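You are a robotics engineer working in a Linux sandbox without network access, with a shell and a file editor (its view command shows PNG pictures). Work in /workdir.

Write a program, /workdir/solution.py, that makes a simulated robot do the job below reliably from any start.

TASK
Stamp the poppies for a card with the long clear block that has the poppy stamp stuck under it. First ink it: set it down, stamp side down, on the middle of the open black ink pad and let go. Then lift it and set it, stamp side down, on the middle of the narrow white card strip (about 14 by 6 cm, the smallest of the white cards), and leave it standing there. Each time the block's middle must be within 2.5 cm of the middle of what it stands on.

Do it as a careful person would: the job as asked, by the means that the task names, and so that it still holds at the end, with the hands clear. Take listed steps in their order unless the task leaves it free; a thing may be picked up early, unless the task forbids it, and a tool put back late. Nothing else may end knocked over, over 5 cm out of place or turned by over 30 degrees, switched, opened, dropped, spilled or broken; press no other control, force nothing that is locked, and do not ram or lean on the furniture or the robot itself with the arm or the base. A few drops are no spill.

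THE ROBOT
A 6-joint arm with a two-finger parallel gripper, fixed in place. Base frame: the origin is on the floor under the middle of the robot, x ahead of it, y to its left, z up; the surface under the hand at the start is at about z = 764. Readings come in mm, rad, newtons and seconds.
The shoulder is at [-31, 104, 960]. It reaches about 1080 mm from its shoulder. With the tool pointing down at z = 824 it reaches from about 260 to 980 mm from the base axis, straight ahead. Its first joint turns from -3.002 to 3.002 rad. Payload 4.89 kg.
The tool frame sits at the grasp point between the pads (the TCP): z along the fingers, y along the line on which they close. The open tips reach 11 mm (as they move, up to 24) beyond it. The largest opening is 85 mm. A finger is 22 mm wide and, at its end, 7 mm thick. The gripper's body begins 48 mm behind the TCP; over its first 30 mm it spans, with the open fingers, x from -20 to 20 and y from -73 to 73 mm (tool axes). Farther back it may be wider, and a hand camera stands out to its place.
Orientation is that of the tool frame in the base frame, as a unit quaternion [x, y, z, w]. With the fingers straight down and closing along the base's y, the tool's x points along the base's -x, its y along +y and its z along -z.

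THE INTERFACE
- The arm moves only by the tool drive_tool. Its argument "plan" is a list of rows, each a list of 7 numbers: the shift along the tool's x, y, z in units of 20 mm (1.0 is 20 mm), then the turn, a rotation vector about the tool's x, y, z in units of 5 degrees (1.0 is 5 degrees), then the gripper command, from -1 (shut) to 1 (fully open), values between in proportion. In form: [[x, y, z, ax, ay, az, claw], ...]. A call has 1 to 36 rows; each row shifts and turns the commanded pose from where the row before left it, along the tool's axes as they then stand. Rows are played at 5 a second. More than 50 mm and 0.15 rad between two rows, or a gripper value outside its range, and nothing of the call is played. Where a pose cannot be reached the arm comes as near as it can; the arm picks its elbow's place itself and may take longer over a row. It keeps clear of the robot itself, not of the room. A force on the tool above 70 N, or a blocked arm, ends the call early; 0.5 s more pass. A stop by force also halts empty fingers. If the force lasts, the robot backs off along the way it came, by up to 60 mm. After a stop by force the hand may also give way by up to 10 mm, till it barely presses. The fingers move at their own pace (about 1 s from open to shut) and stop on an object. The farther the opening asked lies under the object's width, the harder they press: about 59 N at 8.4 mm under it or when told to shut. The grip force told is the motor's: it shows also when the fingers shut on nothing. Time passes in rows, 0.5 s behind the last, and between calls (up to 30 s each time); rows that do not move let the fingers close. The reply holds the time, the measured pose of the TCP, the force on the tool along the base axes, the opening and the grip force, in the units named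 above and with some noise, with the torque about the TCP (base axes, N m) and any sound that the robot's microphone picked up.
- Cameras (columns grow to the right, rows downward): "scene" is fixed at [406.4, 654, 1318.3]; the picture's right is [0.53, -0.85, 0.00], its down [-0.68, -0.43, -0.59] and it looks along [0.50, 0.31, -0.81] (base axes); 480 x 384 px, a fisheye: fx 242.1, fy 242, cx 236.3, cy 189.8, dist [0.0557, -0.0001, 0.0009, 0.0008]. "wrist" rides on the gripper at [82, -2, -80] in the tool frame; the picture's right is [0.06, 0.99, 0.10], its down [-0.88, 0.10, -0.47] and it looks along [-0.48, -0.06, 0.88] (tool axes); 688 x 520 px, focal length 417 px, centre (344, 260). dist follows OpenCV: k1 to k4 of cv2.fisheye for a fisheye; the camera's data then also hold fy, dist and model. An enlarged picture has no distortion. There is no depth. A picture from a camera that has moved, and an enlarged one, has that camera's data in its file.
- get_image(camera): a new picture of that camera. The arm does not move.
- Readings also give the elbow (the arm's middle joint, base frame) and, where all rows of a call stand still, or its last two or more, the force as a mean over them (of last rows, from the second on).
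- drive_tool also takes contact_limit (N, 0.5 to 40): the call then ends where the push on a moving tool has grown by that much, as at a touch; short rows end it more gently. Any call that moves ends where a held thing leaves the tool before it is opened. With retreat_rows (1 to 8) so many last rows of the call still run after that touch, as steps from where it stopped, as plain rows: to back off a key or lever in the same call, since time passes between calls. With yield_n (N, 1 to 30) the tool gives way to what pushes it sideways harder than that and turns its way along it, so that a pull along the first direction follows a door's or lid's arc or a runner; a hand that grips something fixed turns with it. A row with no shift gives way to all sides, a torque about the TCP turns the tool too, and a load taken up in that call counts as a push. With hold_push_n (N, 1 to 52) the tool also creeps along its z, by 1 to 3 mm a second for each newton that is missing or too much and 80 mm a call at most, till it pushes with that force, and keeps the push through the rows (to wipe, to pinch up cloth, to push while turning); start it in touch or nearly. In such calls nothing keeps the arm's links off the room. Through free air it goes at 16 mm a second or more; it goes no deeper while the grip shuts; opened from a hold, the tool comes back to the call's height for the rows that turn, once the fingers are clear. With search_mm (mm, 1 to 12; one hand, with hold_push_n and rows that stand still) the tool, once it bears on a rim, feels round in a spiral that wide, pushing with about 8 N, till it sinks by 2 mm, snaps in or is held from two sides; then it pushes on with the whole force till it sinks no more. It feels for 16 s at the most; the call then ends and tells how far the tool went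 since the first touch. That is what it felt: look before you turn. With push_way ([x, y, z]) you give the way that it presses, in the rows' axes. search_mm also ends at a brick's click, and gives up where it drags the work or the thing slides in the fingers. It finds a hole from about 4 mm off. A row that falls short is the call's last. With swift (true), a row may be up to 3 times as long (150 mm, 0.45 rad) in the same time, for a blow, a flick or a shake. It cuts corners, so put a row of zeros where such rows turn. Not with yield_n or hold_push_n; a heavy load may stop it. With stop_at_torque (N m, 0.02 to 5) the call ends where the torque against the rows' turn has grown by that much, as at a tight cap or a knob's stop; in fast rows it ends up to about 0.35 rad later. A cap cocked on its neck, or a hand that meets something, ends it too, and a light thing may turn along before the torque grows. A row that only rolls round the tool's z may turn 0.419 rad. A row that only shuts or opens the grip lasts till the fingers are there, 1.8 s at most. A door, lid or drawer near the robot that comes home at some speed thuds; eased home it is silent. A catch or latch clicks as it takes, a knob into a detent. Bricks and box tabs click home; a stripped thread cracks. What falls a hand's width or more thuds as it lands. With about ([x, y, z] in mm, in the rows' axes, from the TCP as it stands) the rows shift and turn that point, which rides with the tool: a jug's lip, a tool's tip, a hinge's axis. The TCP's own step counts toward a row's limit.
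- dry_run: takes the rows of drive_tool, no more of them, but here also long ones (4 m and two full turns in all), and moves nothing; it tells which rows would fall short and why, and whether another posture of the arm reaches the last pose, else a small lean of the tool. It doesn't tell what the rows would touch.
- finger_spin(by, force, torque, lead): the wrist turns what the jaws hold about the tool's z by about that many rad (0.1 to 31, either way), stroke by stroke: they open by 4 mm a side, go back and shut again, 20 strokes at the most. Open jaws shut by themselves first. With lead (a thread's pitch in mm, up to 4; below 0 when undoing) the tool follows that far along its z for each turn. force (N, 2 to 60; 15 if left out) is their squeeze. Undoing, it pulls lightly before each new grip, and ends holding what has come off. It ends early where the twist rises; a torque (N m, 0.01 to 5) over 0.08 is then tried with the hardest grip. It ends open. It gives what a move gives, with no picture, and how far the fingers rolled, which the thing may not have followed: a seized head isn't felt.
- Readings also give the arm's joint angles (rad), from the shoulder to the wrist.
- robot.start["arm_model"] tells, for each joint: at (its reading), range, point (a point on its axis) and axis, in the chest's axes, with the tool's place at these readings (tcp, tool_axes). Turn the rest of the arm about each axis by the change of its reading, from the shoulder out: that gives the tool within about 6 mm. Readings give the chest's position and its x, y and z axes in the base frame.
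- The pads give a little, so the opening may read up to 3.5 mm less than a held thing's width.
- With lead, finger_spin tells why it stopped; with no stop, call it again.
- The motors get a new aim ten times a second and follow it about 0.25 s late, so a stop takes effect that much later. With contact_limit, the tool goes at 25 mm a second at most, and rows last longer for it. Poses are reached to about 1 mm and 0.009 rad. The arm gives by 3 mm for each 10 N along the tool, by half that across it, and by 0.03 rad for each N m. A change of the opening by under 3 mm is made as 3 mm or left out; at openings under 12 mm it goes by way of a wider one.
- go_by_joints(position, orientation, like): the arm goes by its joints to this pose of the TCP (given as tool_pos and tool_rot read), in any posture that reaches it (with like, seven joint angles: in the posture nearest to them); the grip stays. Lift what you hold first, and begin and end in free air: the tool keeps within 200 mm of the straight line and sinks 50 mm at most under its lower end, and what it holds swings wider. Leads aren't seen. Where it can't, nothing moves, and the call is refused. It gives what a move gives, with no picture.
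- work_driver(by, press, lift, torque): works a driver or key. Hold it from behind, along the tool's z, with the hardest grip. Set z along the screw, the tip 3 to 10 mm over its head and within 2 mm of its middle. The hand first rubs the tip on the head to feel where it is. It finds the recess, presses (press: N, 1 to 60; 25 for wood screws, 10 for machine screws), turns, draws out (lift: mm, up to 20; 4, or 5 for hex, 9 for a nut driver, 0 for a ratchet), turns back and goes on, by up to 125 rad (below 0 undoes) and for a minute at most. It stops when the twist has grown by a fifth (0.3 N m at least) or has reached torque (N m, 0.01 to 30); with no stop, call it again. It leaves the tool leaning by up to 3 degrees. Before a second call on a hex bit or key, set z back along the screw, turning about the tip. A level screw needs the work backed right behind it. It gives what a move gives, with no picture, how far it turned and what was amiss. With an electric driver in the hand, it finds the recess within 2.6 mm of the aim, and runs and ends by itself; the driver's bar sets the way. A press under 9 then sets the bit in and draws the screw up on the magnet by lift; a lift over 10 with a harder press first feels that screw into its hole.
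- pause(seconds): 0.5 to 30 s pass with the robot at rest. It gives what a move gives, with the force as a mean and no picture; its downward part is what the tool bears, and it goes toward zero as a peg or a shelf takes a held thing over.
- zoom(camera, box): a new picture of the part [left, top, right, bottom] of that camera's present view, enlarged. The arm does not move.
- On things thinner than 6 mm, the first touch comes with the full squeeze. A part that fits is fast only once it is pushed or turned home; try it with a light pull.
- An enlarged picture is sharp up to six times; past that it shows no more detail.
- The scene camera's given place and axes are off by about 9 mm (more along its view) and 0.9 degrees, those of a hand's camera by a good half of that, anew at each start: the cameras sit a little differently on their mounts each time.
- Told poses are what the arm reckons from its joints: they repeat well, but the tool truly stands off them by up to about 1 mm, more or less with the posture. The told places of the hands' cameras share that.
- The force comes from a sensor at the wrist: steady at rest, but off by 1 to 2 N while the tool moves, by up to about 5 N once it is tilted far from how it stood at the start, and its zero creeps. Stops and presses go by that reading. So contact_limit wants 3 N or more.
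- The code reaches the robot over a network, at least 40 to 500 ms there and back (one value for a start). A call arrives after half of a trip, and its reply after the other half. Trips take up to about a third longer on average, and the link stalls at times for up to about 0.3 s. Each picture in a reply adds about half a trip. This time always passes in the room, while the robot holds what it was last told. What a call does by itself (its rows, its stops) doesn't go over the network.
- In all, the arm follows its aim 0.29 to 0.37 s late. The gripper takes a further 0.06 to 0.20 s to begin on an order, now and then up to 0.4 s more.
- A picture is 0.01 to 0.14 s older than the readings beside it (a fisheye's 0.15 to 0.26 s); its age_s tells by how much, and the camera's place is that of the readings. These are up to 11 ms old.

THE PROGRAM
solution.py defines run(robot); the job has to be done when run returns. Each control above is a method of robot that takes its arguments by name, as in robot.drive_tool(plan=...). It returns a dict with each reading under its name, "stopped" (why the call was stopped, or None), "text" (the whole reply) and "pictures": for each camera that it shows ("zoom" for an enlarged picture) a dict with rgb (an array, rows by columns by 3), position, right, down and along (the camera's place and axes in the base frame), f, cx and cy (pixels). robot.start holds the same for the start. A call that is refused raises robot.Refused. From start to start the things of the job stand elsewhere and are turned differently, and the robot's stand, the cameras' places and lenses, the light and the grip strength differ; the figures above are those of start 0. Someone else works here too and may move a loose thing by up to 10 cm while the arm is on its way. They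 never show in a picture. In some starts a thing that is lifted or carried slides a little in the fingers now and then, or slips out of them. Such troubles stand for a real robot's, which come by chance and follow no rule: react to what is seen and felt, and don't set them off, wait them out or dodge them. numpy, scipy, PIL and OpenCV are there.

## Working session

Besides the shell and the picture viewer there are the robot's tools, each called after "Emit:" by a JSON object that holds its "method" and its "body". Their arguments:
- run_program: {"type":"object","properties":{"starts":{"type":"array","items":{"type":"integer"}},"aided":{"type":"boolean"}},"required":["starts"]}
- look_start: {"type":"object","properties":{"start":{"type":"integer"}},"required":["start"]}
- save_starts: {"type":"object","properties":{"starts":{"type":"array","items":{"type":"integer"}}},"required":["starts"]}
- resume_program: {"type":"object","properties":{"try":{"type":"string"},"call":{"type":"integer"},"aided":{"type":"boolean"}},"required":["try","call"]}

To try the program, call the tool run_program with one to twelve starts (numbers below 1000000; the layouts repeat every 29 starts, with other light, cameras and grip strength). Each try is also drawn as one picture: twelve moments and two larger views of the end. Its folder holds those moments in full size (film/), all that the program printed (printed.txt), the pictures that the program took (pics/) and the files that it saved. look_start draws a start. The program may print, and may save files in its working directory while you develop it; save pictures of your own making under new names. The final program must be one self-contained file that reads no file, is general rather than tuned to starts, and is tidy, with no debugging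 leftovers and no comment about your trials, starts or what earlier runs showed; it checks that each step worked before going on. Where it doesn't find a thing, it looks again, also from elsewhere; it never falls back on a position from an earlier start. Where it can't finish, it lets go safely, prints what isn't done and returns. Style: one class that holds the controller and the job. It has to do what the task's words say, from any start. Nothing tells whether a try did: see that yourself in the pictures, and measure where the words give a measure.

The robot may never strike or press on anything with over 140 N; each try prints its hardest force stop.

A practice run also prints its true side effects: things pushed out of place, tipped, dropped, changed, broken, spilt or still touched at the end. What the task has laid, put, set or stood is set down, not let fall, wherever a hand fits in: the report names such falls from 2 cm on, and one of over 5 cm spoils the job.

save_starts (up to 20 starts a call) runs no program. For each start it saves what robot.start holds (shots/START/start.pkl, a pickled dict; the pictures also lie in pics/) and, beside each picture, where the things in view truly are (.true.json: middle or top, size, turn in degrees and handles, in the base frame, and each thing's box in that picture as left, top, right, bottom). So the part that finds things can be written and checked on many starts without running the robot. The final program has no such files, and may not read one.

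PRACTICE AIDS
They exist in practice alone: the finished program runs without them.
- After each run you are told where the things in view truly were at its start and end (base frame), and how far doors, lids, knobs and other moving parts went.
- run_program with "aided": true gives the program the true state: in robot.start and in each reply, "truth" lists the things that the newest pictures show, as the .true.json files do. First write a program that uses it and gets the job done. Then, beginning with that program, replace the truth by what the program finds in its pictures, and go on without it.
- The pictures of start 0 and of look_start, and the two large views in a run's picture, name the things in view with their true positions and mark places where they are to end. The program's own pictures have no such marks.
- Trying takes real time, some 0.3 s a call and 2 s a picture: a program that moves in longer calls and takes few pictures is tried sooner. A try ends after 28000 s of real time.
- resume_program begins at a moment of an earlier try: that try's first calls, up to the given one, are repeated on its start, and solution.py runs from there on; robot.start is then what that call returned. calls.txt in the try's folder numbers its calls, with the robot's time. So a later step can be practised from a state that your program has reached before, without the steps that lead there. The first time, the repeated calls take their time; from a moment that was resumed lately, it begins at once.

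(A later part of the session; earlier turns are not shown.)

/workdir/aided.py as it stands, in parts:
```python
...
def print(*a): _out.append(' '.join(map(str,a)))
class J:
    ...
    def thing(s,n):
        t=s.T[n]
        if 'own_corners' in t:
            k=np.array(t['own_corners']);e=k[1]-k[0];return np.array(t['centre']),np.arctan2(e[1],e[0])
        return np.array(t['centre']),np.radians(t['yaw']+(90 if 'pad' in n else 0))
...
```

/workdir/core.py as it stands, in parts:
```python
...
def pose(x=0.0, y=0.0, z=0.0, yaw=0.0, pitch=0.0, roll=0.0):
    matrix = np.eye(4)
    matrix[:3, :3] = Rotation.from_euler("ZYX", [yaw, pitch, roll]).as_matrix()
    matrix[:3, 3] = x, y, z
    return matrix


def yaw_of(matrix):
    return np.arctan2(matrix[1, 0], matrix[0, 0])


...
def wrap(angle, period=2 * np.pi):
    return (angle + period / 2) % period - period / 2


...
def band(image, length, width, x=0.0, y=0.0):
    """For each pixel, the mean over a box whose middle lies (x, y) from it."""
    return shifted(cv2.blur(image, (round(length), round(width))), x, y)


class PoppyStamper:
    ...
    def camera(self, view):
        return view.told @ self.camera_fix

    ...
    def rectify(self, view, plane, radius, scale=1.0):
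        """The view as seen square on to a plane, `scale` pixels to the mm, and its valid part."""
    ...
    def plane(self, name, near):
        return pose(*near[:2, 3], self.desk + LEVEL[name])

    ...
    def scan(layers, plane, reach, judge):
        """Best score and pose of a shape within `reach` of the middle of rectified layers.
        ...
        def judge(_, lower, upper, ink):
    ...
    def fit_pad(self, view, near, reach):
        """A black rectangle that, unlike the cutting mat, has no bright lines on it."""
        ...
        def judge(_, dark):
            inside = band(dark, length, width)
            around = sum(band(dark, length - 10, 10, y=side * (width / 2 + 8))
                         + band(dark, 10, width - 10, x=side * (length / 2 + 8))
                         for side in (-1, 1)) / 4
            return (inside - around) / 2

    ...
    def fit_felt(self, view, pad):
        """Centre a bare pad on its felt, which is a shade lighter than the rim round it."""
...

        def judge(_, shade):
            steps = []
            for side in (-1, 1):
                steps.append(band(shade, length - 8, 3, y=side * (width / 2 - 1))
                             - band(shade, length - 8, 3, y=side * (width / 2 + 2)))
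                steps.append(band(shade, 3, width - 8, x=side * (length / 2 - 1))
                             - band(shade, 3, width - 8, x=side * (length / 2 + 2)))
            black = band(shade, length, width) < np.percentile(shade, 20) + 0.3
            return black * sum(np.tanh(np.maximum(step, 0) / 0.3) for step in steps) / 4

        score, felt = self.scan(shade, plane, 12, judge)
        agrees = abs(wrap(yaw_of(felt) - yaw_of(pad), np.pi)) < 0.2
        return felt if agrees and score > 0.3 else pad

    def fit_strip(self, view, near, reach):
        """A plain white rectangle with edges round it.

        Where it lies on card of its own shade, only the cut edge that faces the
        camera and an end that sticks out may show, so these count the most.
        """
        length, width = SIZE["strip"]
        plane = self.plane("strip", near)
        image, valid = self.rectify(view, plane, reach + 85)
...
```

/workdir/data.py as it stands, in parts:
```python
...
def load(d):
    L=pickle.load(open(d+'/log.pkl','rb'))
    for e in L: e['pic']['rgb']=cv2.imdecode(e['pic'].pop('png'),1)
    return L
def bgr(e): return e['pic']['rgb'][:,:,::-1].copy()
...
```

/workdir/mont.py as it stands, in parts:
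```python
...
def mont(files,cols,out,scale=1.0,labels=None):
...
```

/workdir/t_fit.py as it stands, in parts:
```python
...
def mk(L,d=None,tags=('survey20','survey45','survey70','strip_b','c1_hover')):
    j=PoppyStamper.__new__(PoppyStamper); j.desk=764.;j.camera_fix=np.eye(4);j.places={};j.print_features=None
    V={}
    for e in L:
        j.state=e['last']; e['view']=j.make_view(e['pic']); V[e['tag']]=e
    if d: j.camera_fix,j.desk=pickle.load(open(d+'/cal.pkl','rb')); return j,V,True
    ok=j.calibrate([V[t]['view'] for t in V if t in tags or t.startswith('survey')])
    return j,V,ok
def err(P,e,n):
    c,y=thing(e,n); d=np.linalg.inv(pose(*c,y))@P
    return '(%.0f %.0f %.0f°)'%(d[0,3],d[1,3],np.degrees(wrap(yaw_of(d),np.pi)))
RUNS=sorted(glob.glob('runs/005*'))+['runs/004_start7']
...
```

```bash
cd /workdir && cat aided.py && cat data.py mont.py t_fit.py
```

```text
import numpy as np, pickle, cv2
from scipy.spatial.transform import Rotation as Rot
UP=np.array([0,0,1.])
def wrap(a,period=2*np.pi): return (a+period/2)%period-period/2
def unit(a): return np.array([np.cos(a),np.sin(a),0.])
def tool_axes(heading,lean=0.):
    return (Rot.from_euler('z',heading)*Rot.from_euler('y',np.pi+lean)).as_matrix()
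class Trouble(Exception): pass
_out=[]
def print(*a): _out.append(' '.join(map(str,a)))
class J:
    def __init__(s,r):
        s.r=r; s.last=r.start; s.log=[]; s.claw=1.
        m=r.start['arm_model'];C=np.array(r.start['chest axes']).T
        P=np.array(m['point'])@C.T+r.start['chest position'];A=np.array(m['axis'])@C.T;tcp=C@m['tcp']+r.start['chest position']
        s.hub=P[0]; s.side=(P[5]-P[0])@A[1]
        s.span=sum(np.linalg.norm(np.cross(P[b]-P[a],A[1])) for a,b in((1,3),(3,4)))
        s.link=abs((P[6]-P[4])@A[5]); s.hand=(tcp-P[5])@A[6]
        print('arm',s.hub,s.side,s.span,s.link,s.hand)
        w=r.start['pictures']['wrist'];p,R=s.pose()
        s.eye=R.T@(w['position']-p); s.gaze=R.T@w['along']
        s.T={}; s.upd(r.start)
    def upd(s,a):
        for t in a.get('truth') or []:
            o=s.T.get(t['name'])
            if o and np.linalg.norm(np.array(o['centre'])-t['centre'])>3 and 'stamp' not in t['name']: print('   truth',t['name'],o['centre'],'->',t['centre'],t.get('yaw'),t.get('tilt'))
            s.T[t['name']]=t
    def thing(s,n):
        t=s.T[n]
        if 'own_corners' in t:
            k=np.array(t['own_corners']);e=k[1]-k[0];return np.array(t['centre']),np.arctan2(e[1],e[0])
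        return np.array(t['centre']),np.radians(t['yaw']+(90 if 'pad' in n else 0))
    def pose(s): return np.array(s.last['tool_pos']),Rot.from_quat(s.last['tool_rot']).as_matrix()
    def posture(s,p,R):
        W=p-s.hand*R[:,2]-s.hub; r=np.hypot(*W[:2])
        q1=np.arctan2(W[1],W[0])-np.arcsin(min(1,s.side/r)); n=unit(q1+np.pi/2)
        a=np.cross(n,R[:,2]);a/=np.linalg.norm(a)
        d=np.linalg.norm(W+s.link*a-s.side*n)
        q6=np.arctan2(np.cross(a,R[:,0])@R[:,2],a@R[:,0])
        return s.span-d,q1,q6
    def ok(s,p,h,l):
        sp,_,q6=s.posture(p,tool_axes(h,l)); return sp>15 and abs(q6)<2.85
    def move(s,p,h=None,l=None,step=40,turn=0.13,rest=2,quiet=False,**kw):
        p0,R0=s.pose(); p=np.array(p,float)
        h0=np.arctan2(R0[1,1],R0[0,1])-np.pi/2; l0=-np.arcsin(R0[:,2]@unit(h0))
        if h is None: h,l=s.h,s.l
        s.h,s.l=h,l
        _,a,b=s.posture(p0,R0); h0=a-b+wrap(h0-a+b)
        _,a,b=s.posture(p,tool_axes(h,l)); h=a-b+wrap(h-a+b)
        way=np.linspace([*p0,h0,l0],[*p,h,l],41)
        for w in way[1:-1]:
            while (lack:=12-s.posture(w[:3],tool_axes(*w[3:]))[0])>0:
                w[:2]-=(lack+0.5)*(w[:2]-s.hub[:2])/np.linalg.norm(w[:2]-s.hub[:2])
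        d=np.diff(way,axis=0); c=np.r_[0,np.cumsum(np.maximum(np.linalg.norm(d[:,:3],axis=1)/step,np.linalg.norm(d[:,3:],axis=1)/turn)+1e-9)]
        rows=[];R=R0;q=p0
        for u in np.linspace(0,c[-1],int(np.ceil(c[-1]))+1)[1:]:
            w=np.array([np.interp(u,c,k) for k in way.T]);Ri=tool_axes(*w[3:])
            rows.append([*(R.T@(w[:3]-q)/20),*(np.degrees(Rot.from_matrix(R.T@Ri).as_rotvec())/5),s.claw]);R=Ri;q=w[:3]
        rows+= [[0]*6+[s.claw]]*rest
        for i in range(0,len(rows),36):
            s.last=s.r.drive_tool(plan=[[float(x) for x in r] for r in rows[i:i+36]],**kw)
            if s.last['stopped']: break
        if not kw and (s.last['stopped'] or np.linalg.norm(s.pose()[0]-p)>6):
            print('TROUBLE',s.last['text']); raise Trouble()
        p1,R1=s.pose()
        if not quiet or s.last['stopped'] or np.linalg.norm(p1-p)>3:
            print(' move',np.round(p),'h%.0f l%.0f'%(np.degrees(h),np.degrees(l)),'err',np.round(p1-p,1),'%.1f'%np.degrees(Rot.from_matrix(R.T@R1).magnitude()),s.last['stopped'],'F',s.last['ft_force'],'w',s.last['gripper_width'],s.last['grasp_force'],'t',s.last['t'])
    def grip(s,c):
        s.claw=c; s.last=s.r.drive_tool(plan=[[0.]*6+[c]]*3); print(' grip',c,s.last['gripper_width'],s.last['grasp_force'],s.last['tool_pos'],s.last['ft_force'])
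    def pic(s,tag,box=None,cam='wrist'):
        a=s.r.get_image(camera=cam) if box is None else s.r.zoom(camera=cam,box=box)
        s.upd(a)
        w=dict(list(a['pictures'].values())[0]); w['png']=cv2.imencode('.png',w.pop('rgb'))[1]
        s.log.append(dict(tag=tag,pic=w,truth=dict(s.T),last={k:v for k,v in s.last.items() if k not in('pictures','truth')}))
    def view(s,q,dist,tag,tilts=(0.1,0.3,0.5,0.7,0.9),turn=0):
        az=np.arctan2(q[1]-s.hub[1],q[0]-s.hub[0]); own=np.arctan2(-s.gaze[0],s.gaze[2])
        for t in tilts:
            R=tool_axes(az+turn,own-t); p=q-R@(s.eye+dist*s.gaze)
            if s.ok(p,az+turn,own-t) and p[2]>q[2]+55:
                s.move(p,az+turn,own-t,quiet=True); s.pic(tag); return True
        print('no view',tag)
    def plan(s,src,dst,nxt):
        best=None
        for l in np.radians([0,10,18,25,30,35,40]):
            for h in (src[1],src[1]+np.pi):
                if not all(s.ok(src[0]+UP*z,h,l) for z in(10,70)): continue
                for d in np.radians(np.arange(-180,180,5)):
                    h2=dst[1]+d; mis=abs(wrap(d,np.pi))
                    if nxt is None and mis>0.01: continue
                    if not all(s.ok(dst[0]+UP*z,h2,l) for z in(25,90)): continue
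                    if nxt is not None and not any(s.ok(nxt[0]+UP*90,nxt[1]+k,l) for k in(0,np.pi)): continue
                    _,a,b=s.posture(src[0],tool_axes(h,l));_,a2,b2=s.posture(dst[0],tool_axes(h2,l))
                    c=2*mis+l+0.1*abs(a-b-a2+b2)+0.03*abs(b)
                    if best is None or c<best[0]: best=(c,l,h,h2,mis)
        print('plan',np.round(np.degrees(best[1:])))
        return best[1:4]
    def carry(s,src,dst,nxt,base,top,tag):
        l,h,h2=s.plan(src,dst,nxt)
        low=lambda e:e*np.cos(l)+11*np.sin(l)
        at=lambda q,z:np.array([q[0],q[1],z])
        s.move(at(src[0],base+85),h,l); s.pic(tag+'_hover')
        src2=s.thing('long acrylic block'); h+=wrap(src2[1]-h,np.pi); src=src2
        s.move(at(src[0],base+low(11)+28),h,l); s.pic(tag+'_near')
        s.move(at(src[0],base+low(11)+6),contact_limit=5)
        if nxt is not None:
            s.move(at(src[0],base+low(11)-8),contact_limit=4,step=1.2); print('touch: tcp over base',s.pose()[0][2]-base,'model',low(11))
        g=low(19.4)+3.5
        s.move(at(src[0],base+g))
        s.grip(-1)
        z=s.table+35+g
        s.move(at(src[0],z),step=10); s.pic(tag+'_lift')
        for off in (70,):
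            q=at(dst[0],z)+unit(h2)*off
            if s.ok(q,h2,l): s.move(q,h2,l,step=25,turn=.1); s.pic(tag+f'_off{off}')
        dst=s.thing('black ink pad' if nxt else 'white card strip')
        s.move(at(dst[0],z),h2,l,step=25,turn=.1); s.pic(tag+'_over')
        s.move(at(dst[0],top+g+5),contact_limit=5)
        s.move(at(dst[0],top+g-8),contact_limit=4,step=1.2)
        s.grip(1); s.pic(tag+'_free')
        s.move(at(dst[0],top+85),step=15); s.pic(tag+'_after')
def run(robot):
    j=J(robot)
    try:
        for az in (20,45,70):
            a=np.radians(az)
            j.move(j.hub*[1,1,0]+620*unit(a)+UP*1120,a,np.arctan2(-j.gaze[0],j.gaze[2])-0.45,quiet=True); j.pic(f'survey{az}')
        j.table=j.T['long acrylic block']['centre'][2]-11.3
        c=j.thing('white card strip')[0]
        j.view(c,300,'strip_a',(0.3,0.5,0.7)); j.pic('strip_az',[115,87,573,433])
        j.view(c,300,'strip_b',(0.85,0.7,0.6)); j.pic('strip_bz',[115,87,573,433])
        j.view(j.thing('black ink pad')[0],280,'pad')
        j.view(j.thing('long acrylic block')[0],260,'block')
        j.carry(j.thing('long acrylic block'),j.thing('black ink pad'),j.thing('white card strip'),j.table,j.table+21,'c1')
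        j.carry(j.thing('long acrylic block'),j.thing('white card strip'),None,j.table+21,j.table+5.5,'c2')
        j.view(j.thing('long acrylic block')[0],260,'end')
    except Trouble:
        j.pic('trouble'); j.move(j.pose()[0]+UP*70); j.grip(1); j.pic('trouble_up')
    finally:
        open('out.txt','w').write('\n'.join(_out))
        pickle.dump(j.log,open('log.pkl','wb'))
import pickle,cv2,numpy as np,glob
def load(d):
    L=pickle.load(open(d+'/log.pkl','rb'))
    for e in L: e['pic']['rgb']=cv2.imdecode(e['pic'].pop('png'),1)
    return L
def bgr(e): return e['pic']['rgb'][:,:,::-1].copy()
def thing(e,n):
    n={'block':'long acrylic block','pad':'black ink pad','strip':'white card strip'}[n]
    t=e['truth'][n]
    if 'own_corners' in t:
        k=np.array(t['own_corners']);v=k[1]-k[0]+k[2]-k[3];return np.array(t['centre']),np.arctan2(v[1],v[0])
    return np.array(t['centre']),np.radians(t['yaw']+(90 if 'pad' in n else 0))
import cv2,numpy as np,sys
def mont(files,cols,out,scale=1.0,labels=None):
    ims=[cv2.imread(f) if isinstance(f,str) else f for f in files]
    h=max(i.shape[0] for i in ims);w=max(i.shape[1] for i in ims)
    rows=(len(ims)+cols-1)//cols
    M=np.zeros((rows*h,cols*w,3),np.uint8)
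    for k,i in enumerate(ims):
        i=i.copy()
        if labels: cv2.putText(i,str(labels[k]),(5,22),0,0.7,(0,0,255),2)
        M[k//cols*h:k//cols*h+i.shape[0],k%cols*w:k%cols*w+i.shape[1]]=i
    if scale!=1: M=cv2.resize(M,None,fx=scale,fy=scale,interpolation=cv2.INTER_AREA if scale<1 else cv2.INTER_CUBIC)
    cv2.imwrite(out,M)
if __name__=='__main__':
    mont([f'shots/{s}/pics/000_scene.png' for s in range(12)],4,'view/sc0.png',labels=list(range(12)))
    mont([f'shots/{s}/pics/000_scene.png' for s in range(12,24)],4,'view/sc1.png',labels=list(range(12,24)))
    mont([f'shots/{s}/pics/000_wrist.png' for s in range(12)],4,'view/wr0.png',0.7,labels=list(range(12)))
from data import *
import core,sys,time,os
from core import *
from types import SimpleNamespace as NS
def mk(L,d=None,tags=('survey20','survey45','survey70','strip_b','c1_hover')):
    j=PoppyStamper.__new__(PoppyStamper); j.desk=764.;j.camera_fix=np.eye(4);j.places={};j.print_features=None
    V={}
    for e in L:
        j.state=e['last']; e['view']=j.make_view(e['pic']); V[e['tag']]=e
    if d: j.camera_fix,j.desk=pickle.load(open(d+'/cal.pkl','rb')); return j,V,True
    ok=j.calibrate([V[t]['view'] for t in V if t in tags or t.startswith('survey')])
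    return j,V,ok
def err(P,e,n):
    c,y=thing(e,n); d=np.linalg.inv(pose(*c,y))@P
    return '(%.0f %.0f %.0f°)'%(d[0,3],d[1,3],np.degrees(wrap(yaw_of(d),np.pi)))
RUNS=sorted(glob.glob('runs/005*'))+['runs/004_start7']
if __name__=='__main__':
  n=sys.argv[1]
  for d in RUNS:
    L=load(d);t=time.time();j,V,ok=mk(L);tz=thing(L[0],'block')[0][2]-11.3
    s=f'{d[14:]:3s} {ok} dz {j.desk-tz:4.1f} t{time.time()-t:.1f}'
    f=getattr(j,'fit_'+n)
    for tag,e in V.items():
        t=time.time()
        if tag.startswith('survey') and len(sys.argv)<3: sc,P=f(e['view'],j.gaze_spot(e['view']),300)
        elif tag.startswith(n): sc,P=f(e['view'],pose(*(thing(e,n)[0]+[20,-15,0])),130)
        else: continue
        s+=f' | {tag[-2:]} {sc:.2f} {err(P,e,n)}'
    print(s,'t%.1f'%(time.time()-t),flush=True)
```

```bash
cd /workdir && cat t_track.py && cat > t_m1.py <<'E'
from t_fit import *
from mont import mont
ims=[];lab=[]
for d in RUNS[:12]:
    L=load(d);j,V,ok=mk(L,d)
    for tag in('pad','c1_after'):
        if tag not in V: ims.append(np.zeros((361,361,3),np.uint8));lab.append('');continue
        e=V[tag];c,y=thing(e,'pad')
        im,va=j.rectify(e['view'],j.plane('pad',pose(*c))@pose(yaw=y),90,2.0)
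        ims.append((255*(np.clip(im[:,:,::-1],0,255)/255)**0.6).astype(np.uint8));lab.append(d[14:])
mont(ims,6,'view/m1.png',0.85,lab)
E
python t_m1.py
```

```text
from t_fit import *
for d in RUNS:
    L=load(d);j,V,ok=mk(L,d);s=f'{d[14:]:3s}'
    e=V['pad'];sc,P=j.fit_pad(e['view'],pose(*thing(e,'pad')[0]),100);s+=' felt'+err(j.fit_felt(e['view'],P),e,'pad')
    e=V['block'];sc,B=j.fit_block(e['view'],pose(*thing(e,'block')[0]),100);j.learn_print(e['view'],B);s+=' n%d'%len(j.print_features[0])
    for tag in ('c1_hover','c1_lift','c1_over','c1_after','c2_over','end'):
        if tag not in V: continue
        e=V[tag];c,y=thing(e,'block');B=j.track_block(e['view'],pose(*(c+[25,-20,-3]),y+.7),100)
        if B is None: s+=f' | {tag} NONE';continue
        D=np.linalg.inv(pose(*c,y))@B
        s+=' | %s %.0f %.0f %.0f %.0f° t%.1f'%(tag[3:],D[0,3],D[1,3],D[2,3]+8,np.degrees(wrap(yaw_of(D),np.pi)),np.degrees(np.arccos(D[2,2])))
        if tag in('c1_over','c1_after'):
            sc,P=j.fit_pad(j.without_block(e['view'],B),pose(*thing(e,'pad')[0]),100);s+=f' PAD {sc:.2f}'+err(P,e,'pad')
    e=V[[t for t in V if t.startswith('survey')][-1]];c,y=thing(e,'strip')
    s+=' case:'+str(j.track_block(e['view'],pose(*c,y)@pose(-200,40,10),100) is not None)
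    print(s)
```

View /workdir/view/m1.png

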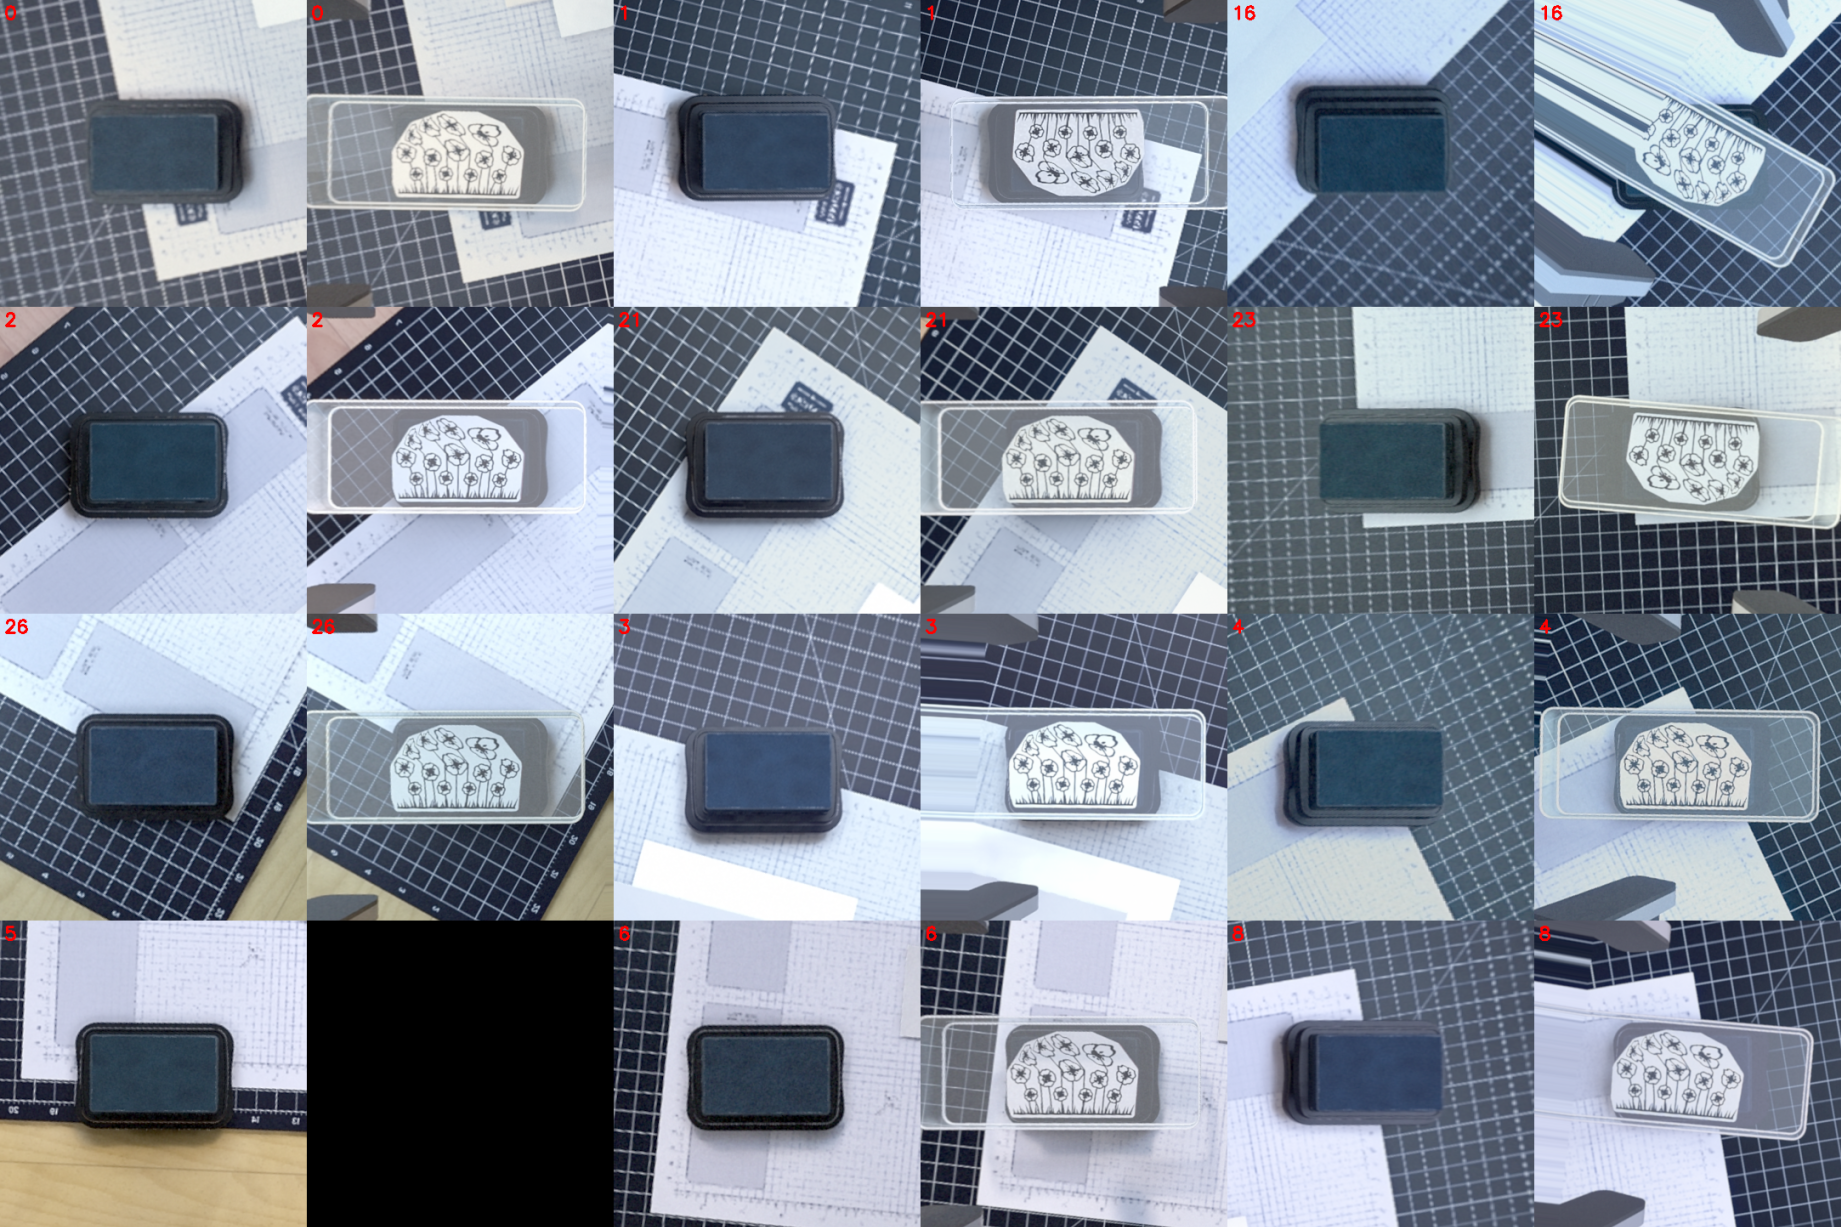

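```bash
cd /workdir && cat > t_m2.py <<'E'
from t_fit import *
from mont import mont
ims=[];lab=[]
for d in [RUNS[0],RUNS[4],RUNS[7],RUNS[12]]:
    L=load(d);j,V,ok=mk(L,d)
    for tag in('c1_off70','c1_over','c2_off70','c2_over','end'):
        if tag not in V: ims.append(np.zeros((361,361,3),np.uint8));lab.append('');continue
        ims.append(bgr(V[tag]));lab.append(d[14:]+' '+tag)
mont(ims,5,'view/m1.png',0.56,lab)
E
python t_m2.py
```

```text
(no output)
```

View /workdir/view/m1.png

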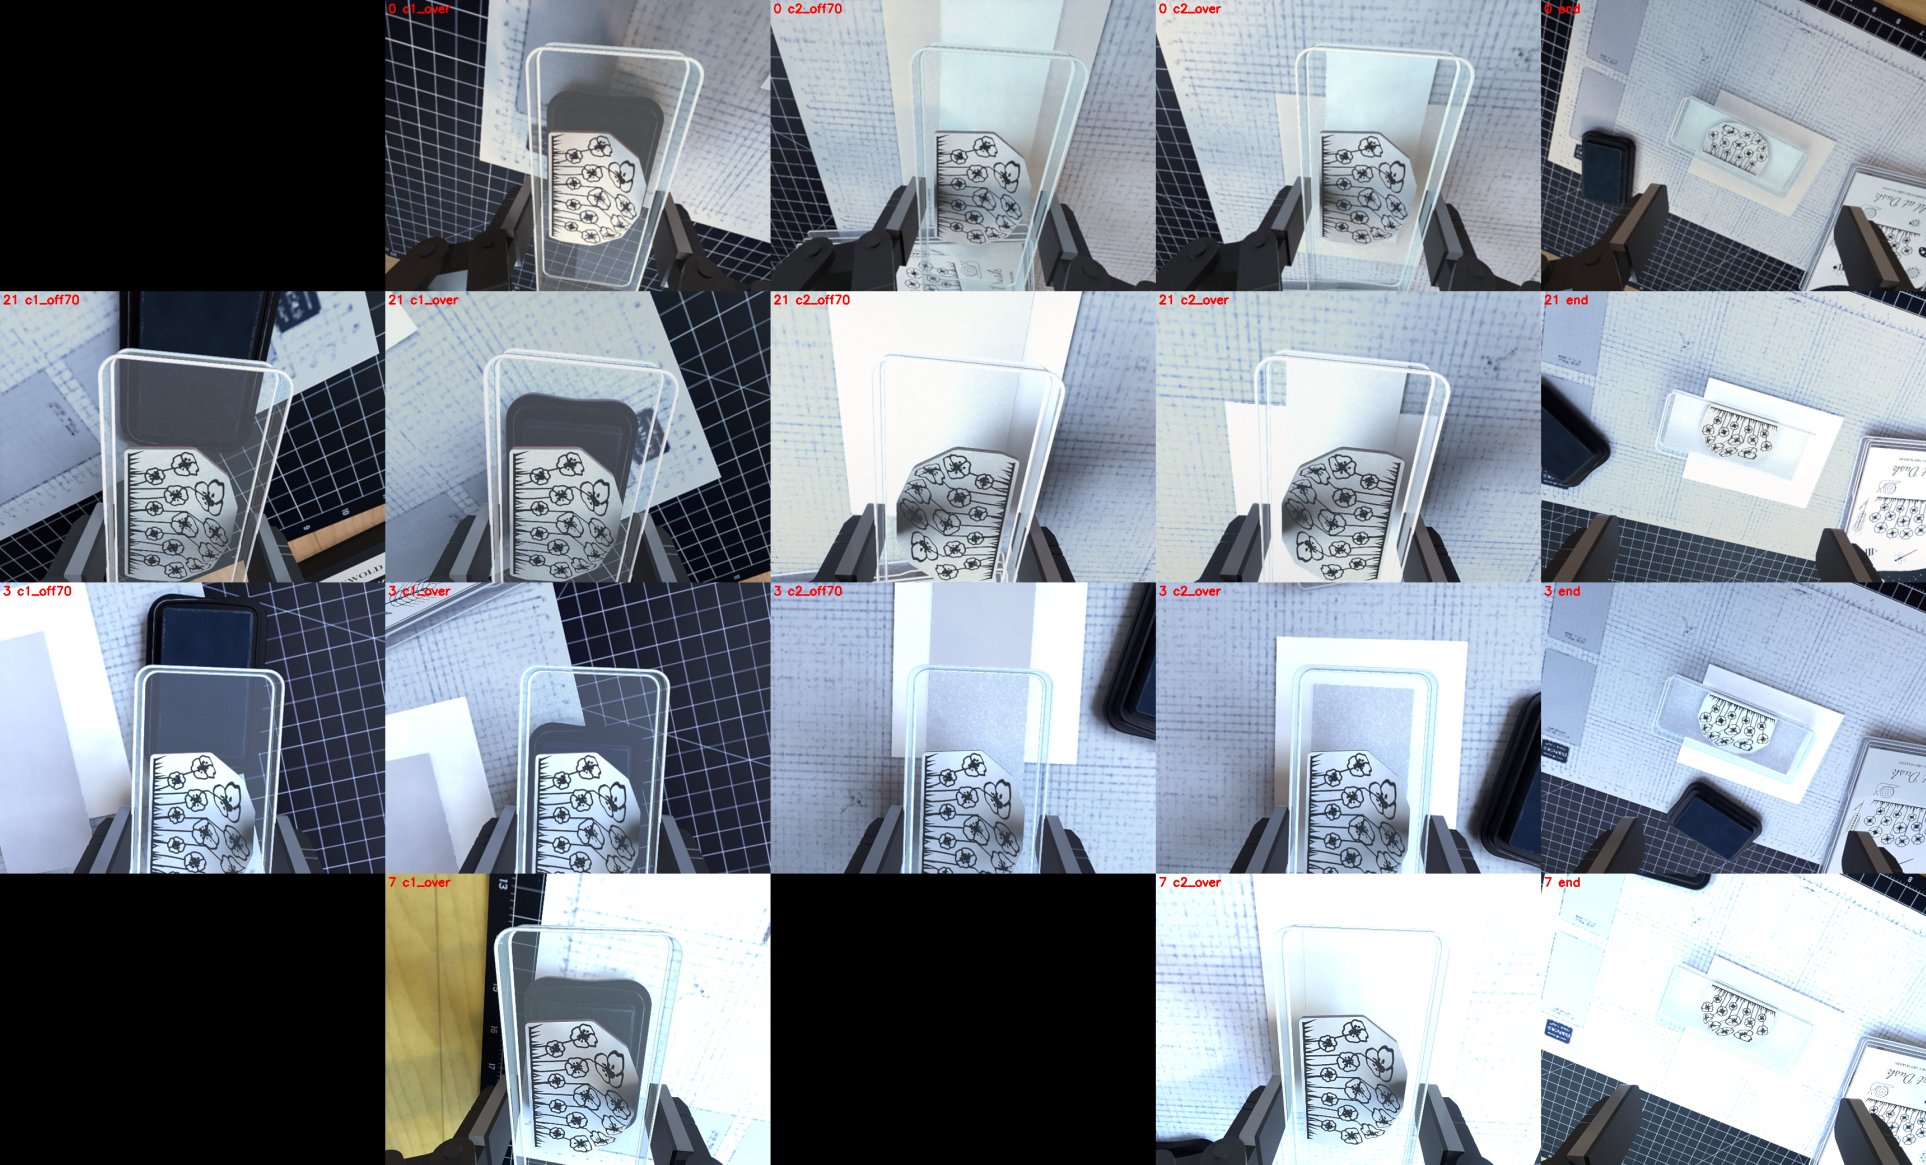

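View /workdir/view/sc0.png

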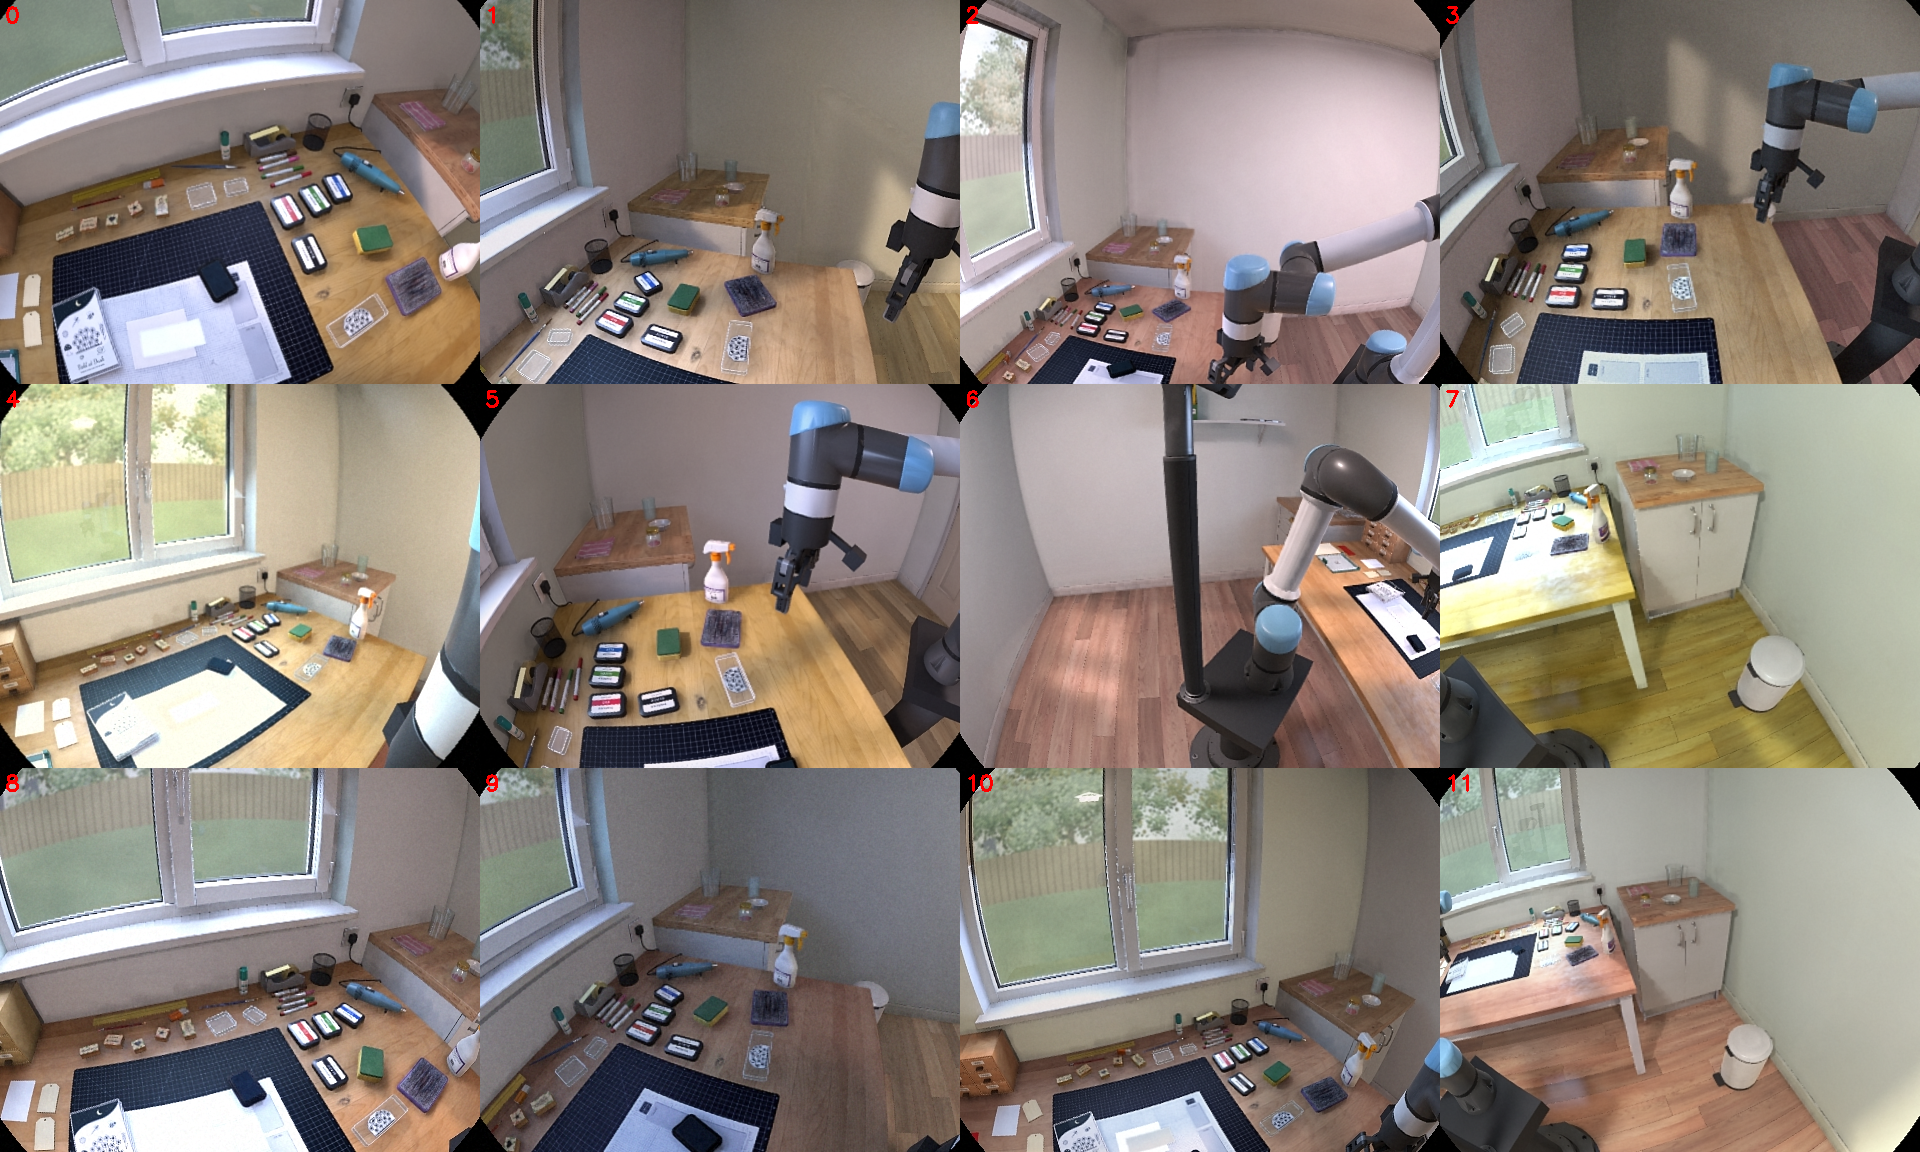

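```bash
cd /workdir && cat > t_st.py <<'E'
import pickle,glob,numpy as np,json
from scipy.spatial.transform import Rotation as R
T={}
for d in glob.glob('shots/*'):
    s=int(d[6:])
    for f in glob.glob(d+'/pics/*.true.json'):
        j=json.load(open(f)); j=j if isinstance(j,list) else j.get('things',j)
        for t in j:
            if 'centre' in t: T.setdefault(s%29,{})[t['name']]=np.array(t['centre'])
pol=lambda p:(np.degrees(np.arctan2(p[1],p[0]-60)),np.hypot(p[1],p[0]-60))
rows=[]
for d in sorted(glob.glob('shots/*'),key=lambda d:int(d[6:])):
    s=int(d[6:]);st=pickle.load(open(d+'/start.pkl','rb'))
    a,r=pol(st['tool_pos']);e=(R.from_quat(st['tool_rot'])*R.from_euler('y',np.pi)).as_euler('ZYX',degrees=True)
    rows.append([a,r,st['tool_pos'][2],*e,st['gripper_width'],st['joint angles'][-1]]+[pol(T[s%29][n])[0]-a if n in T[s%29] else np.nan for n in('long acrylic block','black ink pad','white card strip')])
np.set_printoptions(suppress=True,precision=1,linewidth=150)
print('az r z yaw pitch roll w q6 dblock dpad dstrip');print(np.nanpercentile(rows,[0,10,50,90,100],axis=0))
E
python t_st.py; python - <<'E'
import re
s=open('/workdir/core.py').read()
old=s[s.index("        def judge(_, shade):"):s.index("    def fit_strip")]
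new='''        def judge(_, shade):
            steps = []
            for side in (-1, 1):
                steps.append(band(shade, length - 8, 3, y=side * (width / 2 - 1))
                             - band(shade, length - 8, 3, y=side * (width / 2 + 2)))
                steps.append(band(shade, 3, width - 8, x=side * (length / 2 - 1))
                             - band(shade, 3, width - 8, x=side * (length / 2 + 2)))
            inner = length - 6, width - 6
            spread = band(shade ** 2, *inner) - band(shade, *inner) ** 2
            return sum(np.tanh(np.maximum(step, 0) / 0.3) for step in steps) / 4 - 5 * spread

        score, felt = self.scan(shade, plane, 15, judge)
        print('%.2f'%score,end=' ')
        agrees = abs(wrap(yaw_of(felt) - yaw_of(pad), np.pi)) < 0.2
        return felt if agrees and score > 0.3 else pad

'''
open('/workdir/core.py','w').write(s.replace(old,new))
E
cat > t_felt.py <<'E'
from t_fit import *
for d in RUNS:
    L=load(d);j,V,ok=mk(L,d);s=f'{d[14:]:3s}'
    e=V['pad'];sc,P=j.fit_pad(e['view'],pose(*thing(e,'pad')[0]),100);s+=err(P,e,'pad')+' felt'+err(j.fit_felt(e['view'],P),e,'pad')
    print(s,np.degrees(np.arccos(-j.camera(e['view'])[2,2])).round(), e['truth']['black ink pad'].get('size'))
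E
python t_felt.py
```

```text
az r z yaw pitch roll w q6 dblock dpad dstrip
[[  -6.4  403.8  954.5   -0.1   -0.1   -0.2   85.    -0.4  -66.5  -47.1  -35. ]
 [  12.   446.   968.     0.    -0.    -0.    85.1   -0.1  -59.6  -36.6  -28.7]
 [  52.7  508.5 1014.4    0.     0.     0.    85.2    0.6  -24.9   -4.1    6.6]
 [  89.9  588.  1055.9    0.1    0.1    0.1   85.3    1.3   20.9   44.2   52.3]
 [ 103.9  632.8 1064.2    0.2    0.1    0.2   85.3    1.6   30.1   53.6   62.8]]
0.35 0  (0 0 -2°) felt(0 0 -0°) 30.0 [66.0, 97.0, 18.0]
0.37 1  (-3 -5 0°) felt(0 -5 -0°) 29.0 [66.0, 97.0, 18.0]
0.46 16 (2 -1 -2°) felt(2 1 0°) 40.0 [66.0, 97.0, 18.0]
0.77 2  (-4 -1 -1°) felt(-0 1 0°) 18.0 [66.0, 97.0, 18.0]
0.59 21 (-1 1 -1°) felt(1 1 0°) 18.0 [66.0, 97.0, 18.0]
0.24 23 (6 -1 2°) felt(6 -1 2°) 40.0 [66.0, 97.0, 18.0]
0.95 26 (-3 3 1°) felt(-0 -1 0°) 7.0 [66.0, 97.0, 18.0]
0.31 3  (2 4 2°) felt(2 2 -1°) 29.0 [66.0, 97.0, 18.0]
0.34 4  (-1 1 2°) felt(-0 5 0°) 41.0 [66.0, 97.0, 18.0]
0.98 5  (1 6 1°) felt(1 0 0°) 7.0 [66.0, 97.0, 18.0]
0.97 6  (-1 3 0°) felt(-1 2 0°) 6.0 [66.0, 97.0, 18.0]
0.31 8  (-2 1 -2°) felt(2 -2 -7°) 40.0 [66.0, 97.0, 18.0]
0.95 7  (-0 3 5°) felt(-0 -0 0°) 6.0 [66.0, 97.0, 18.0]
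```

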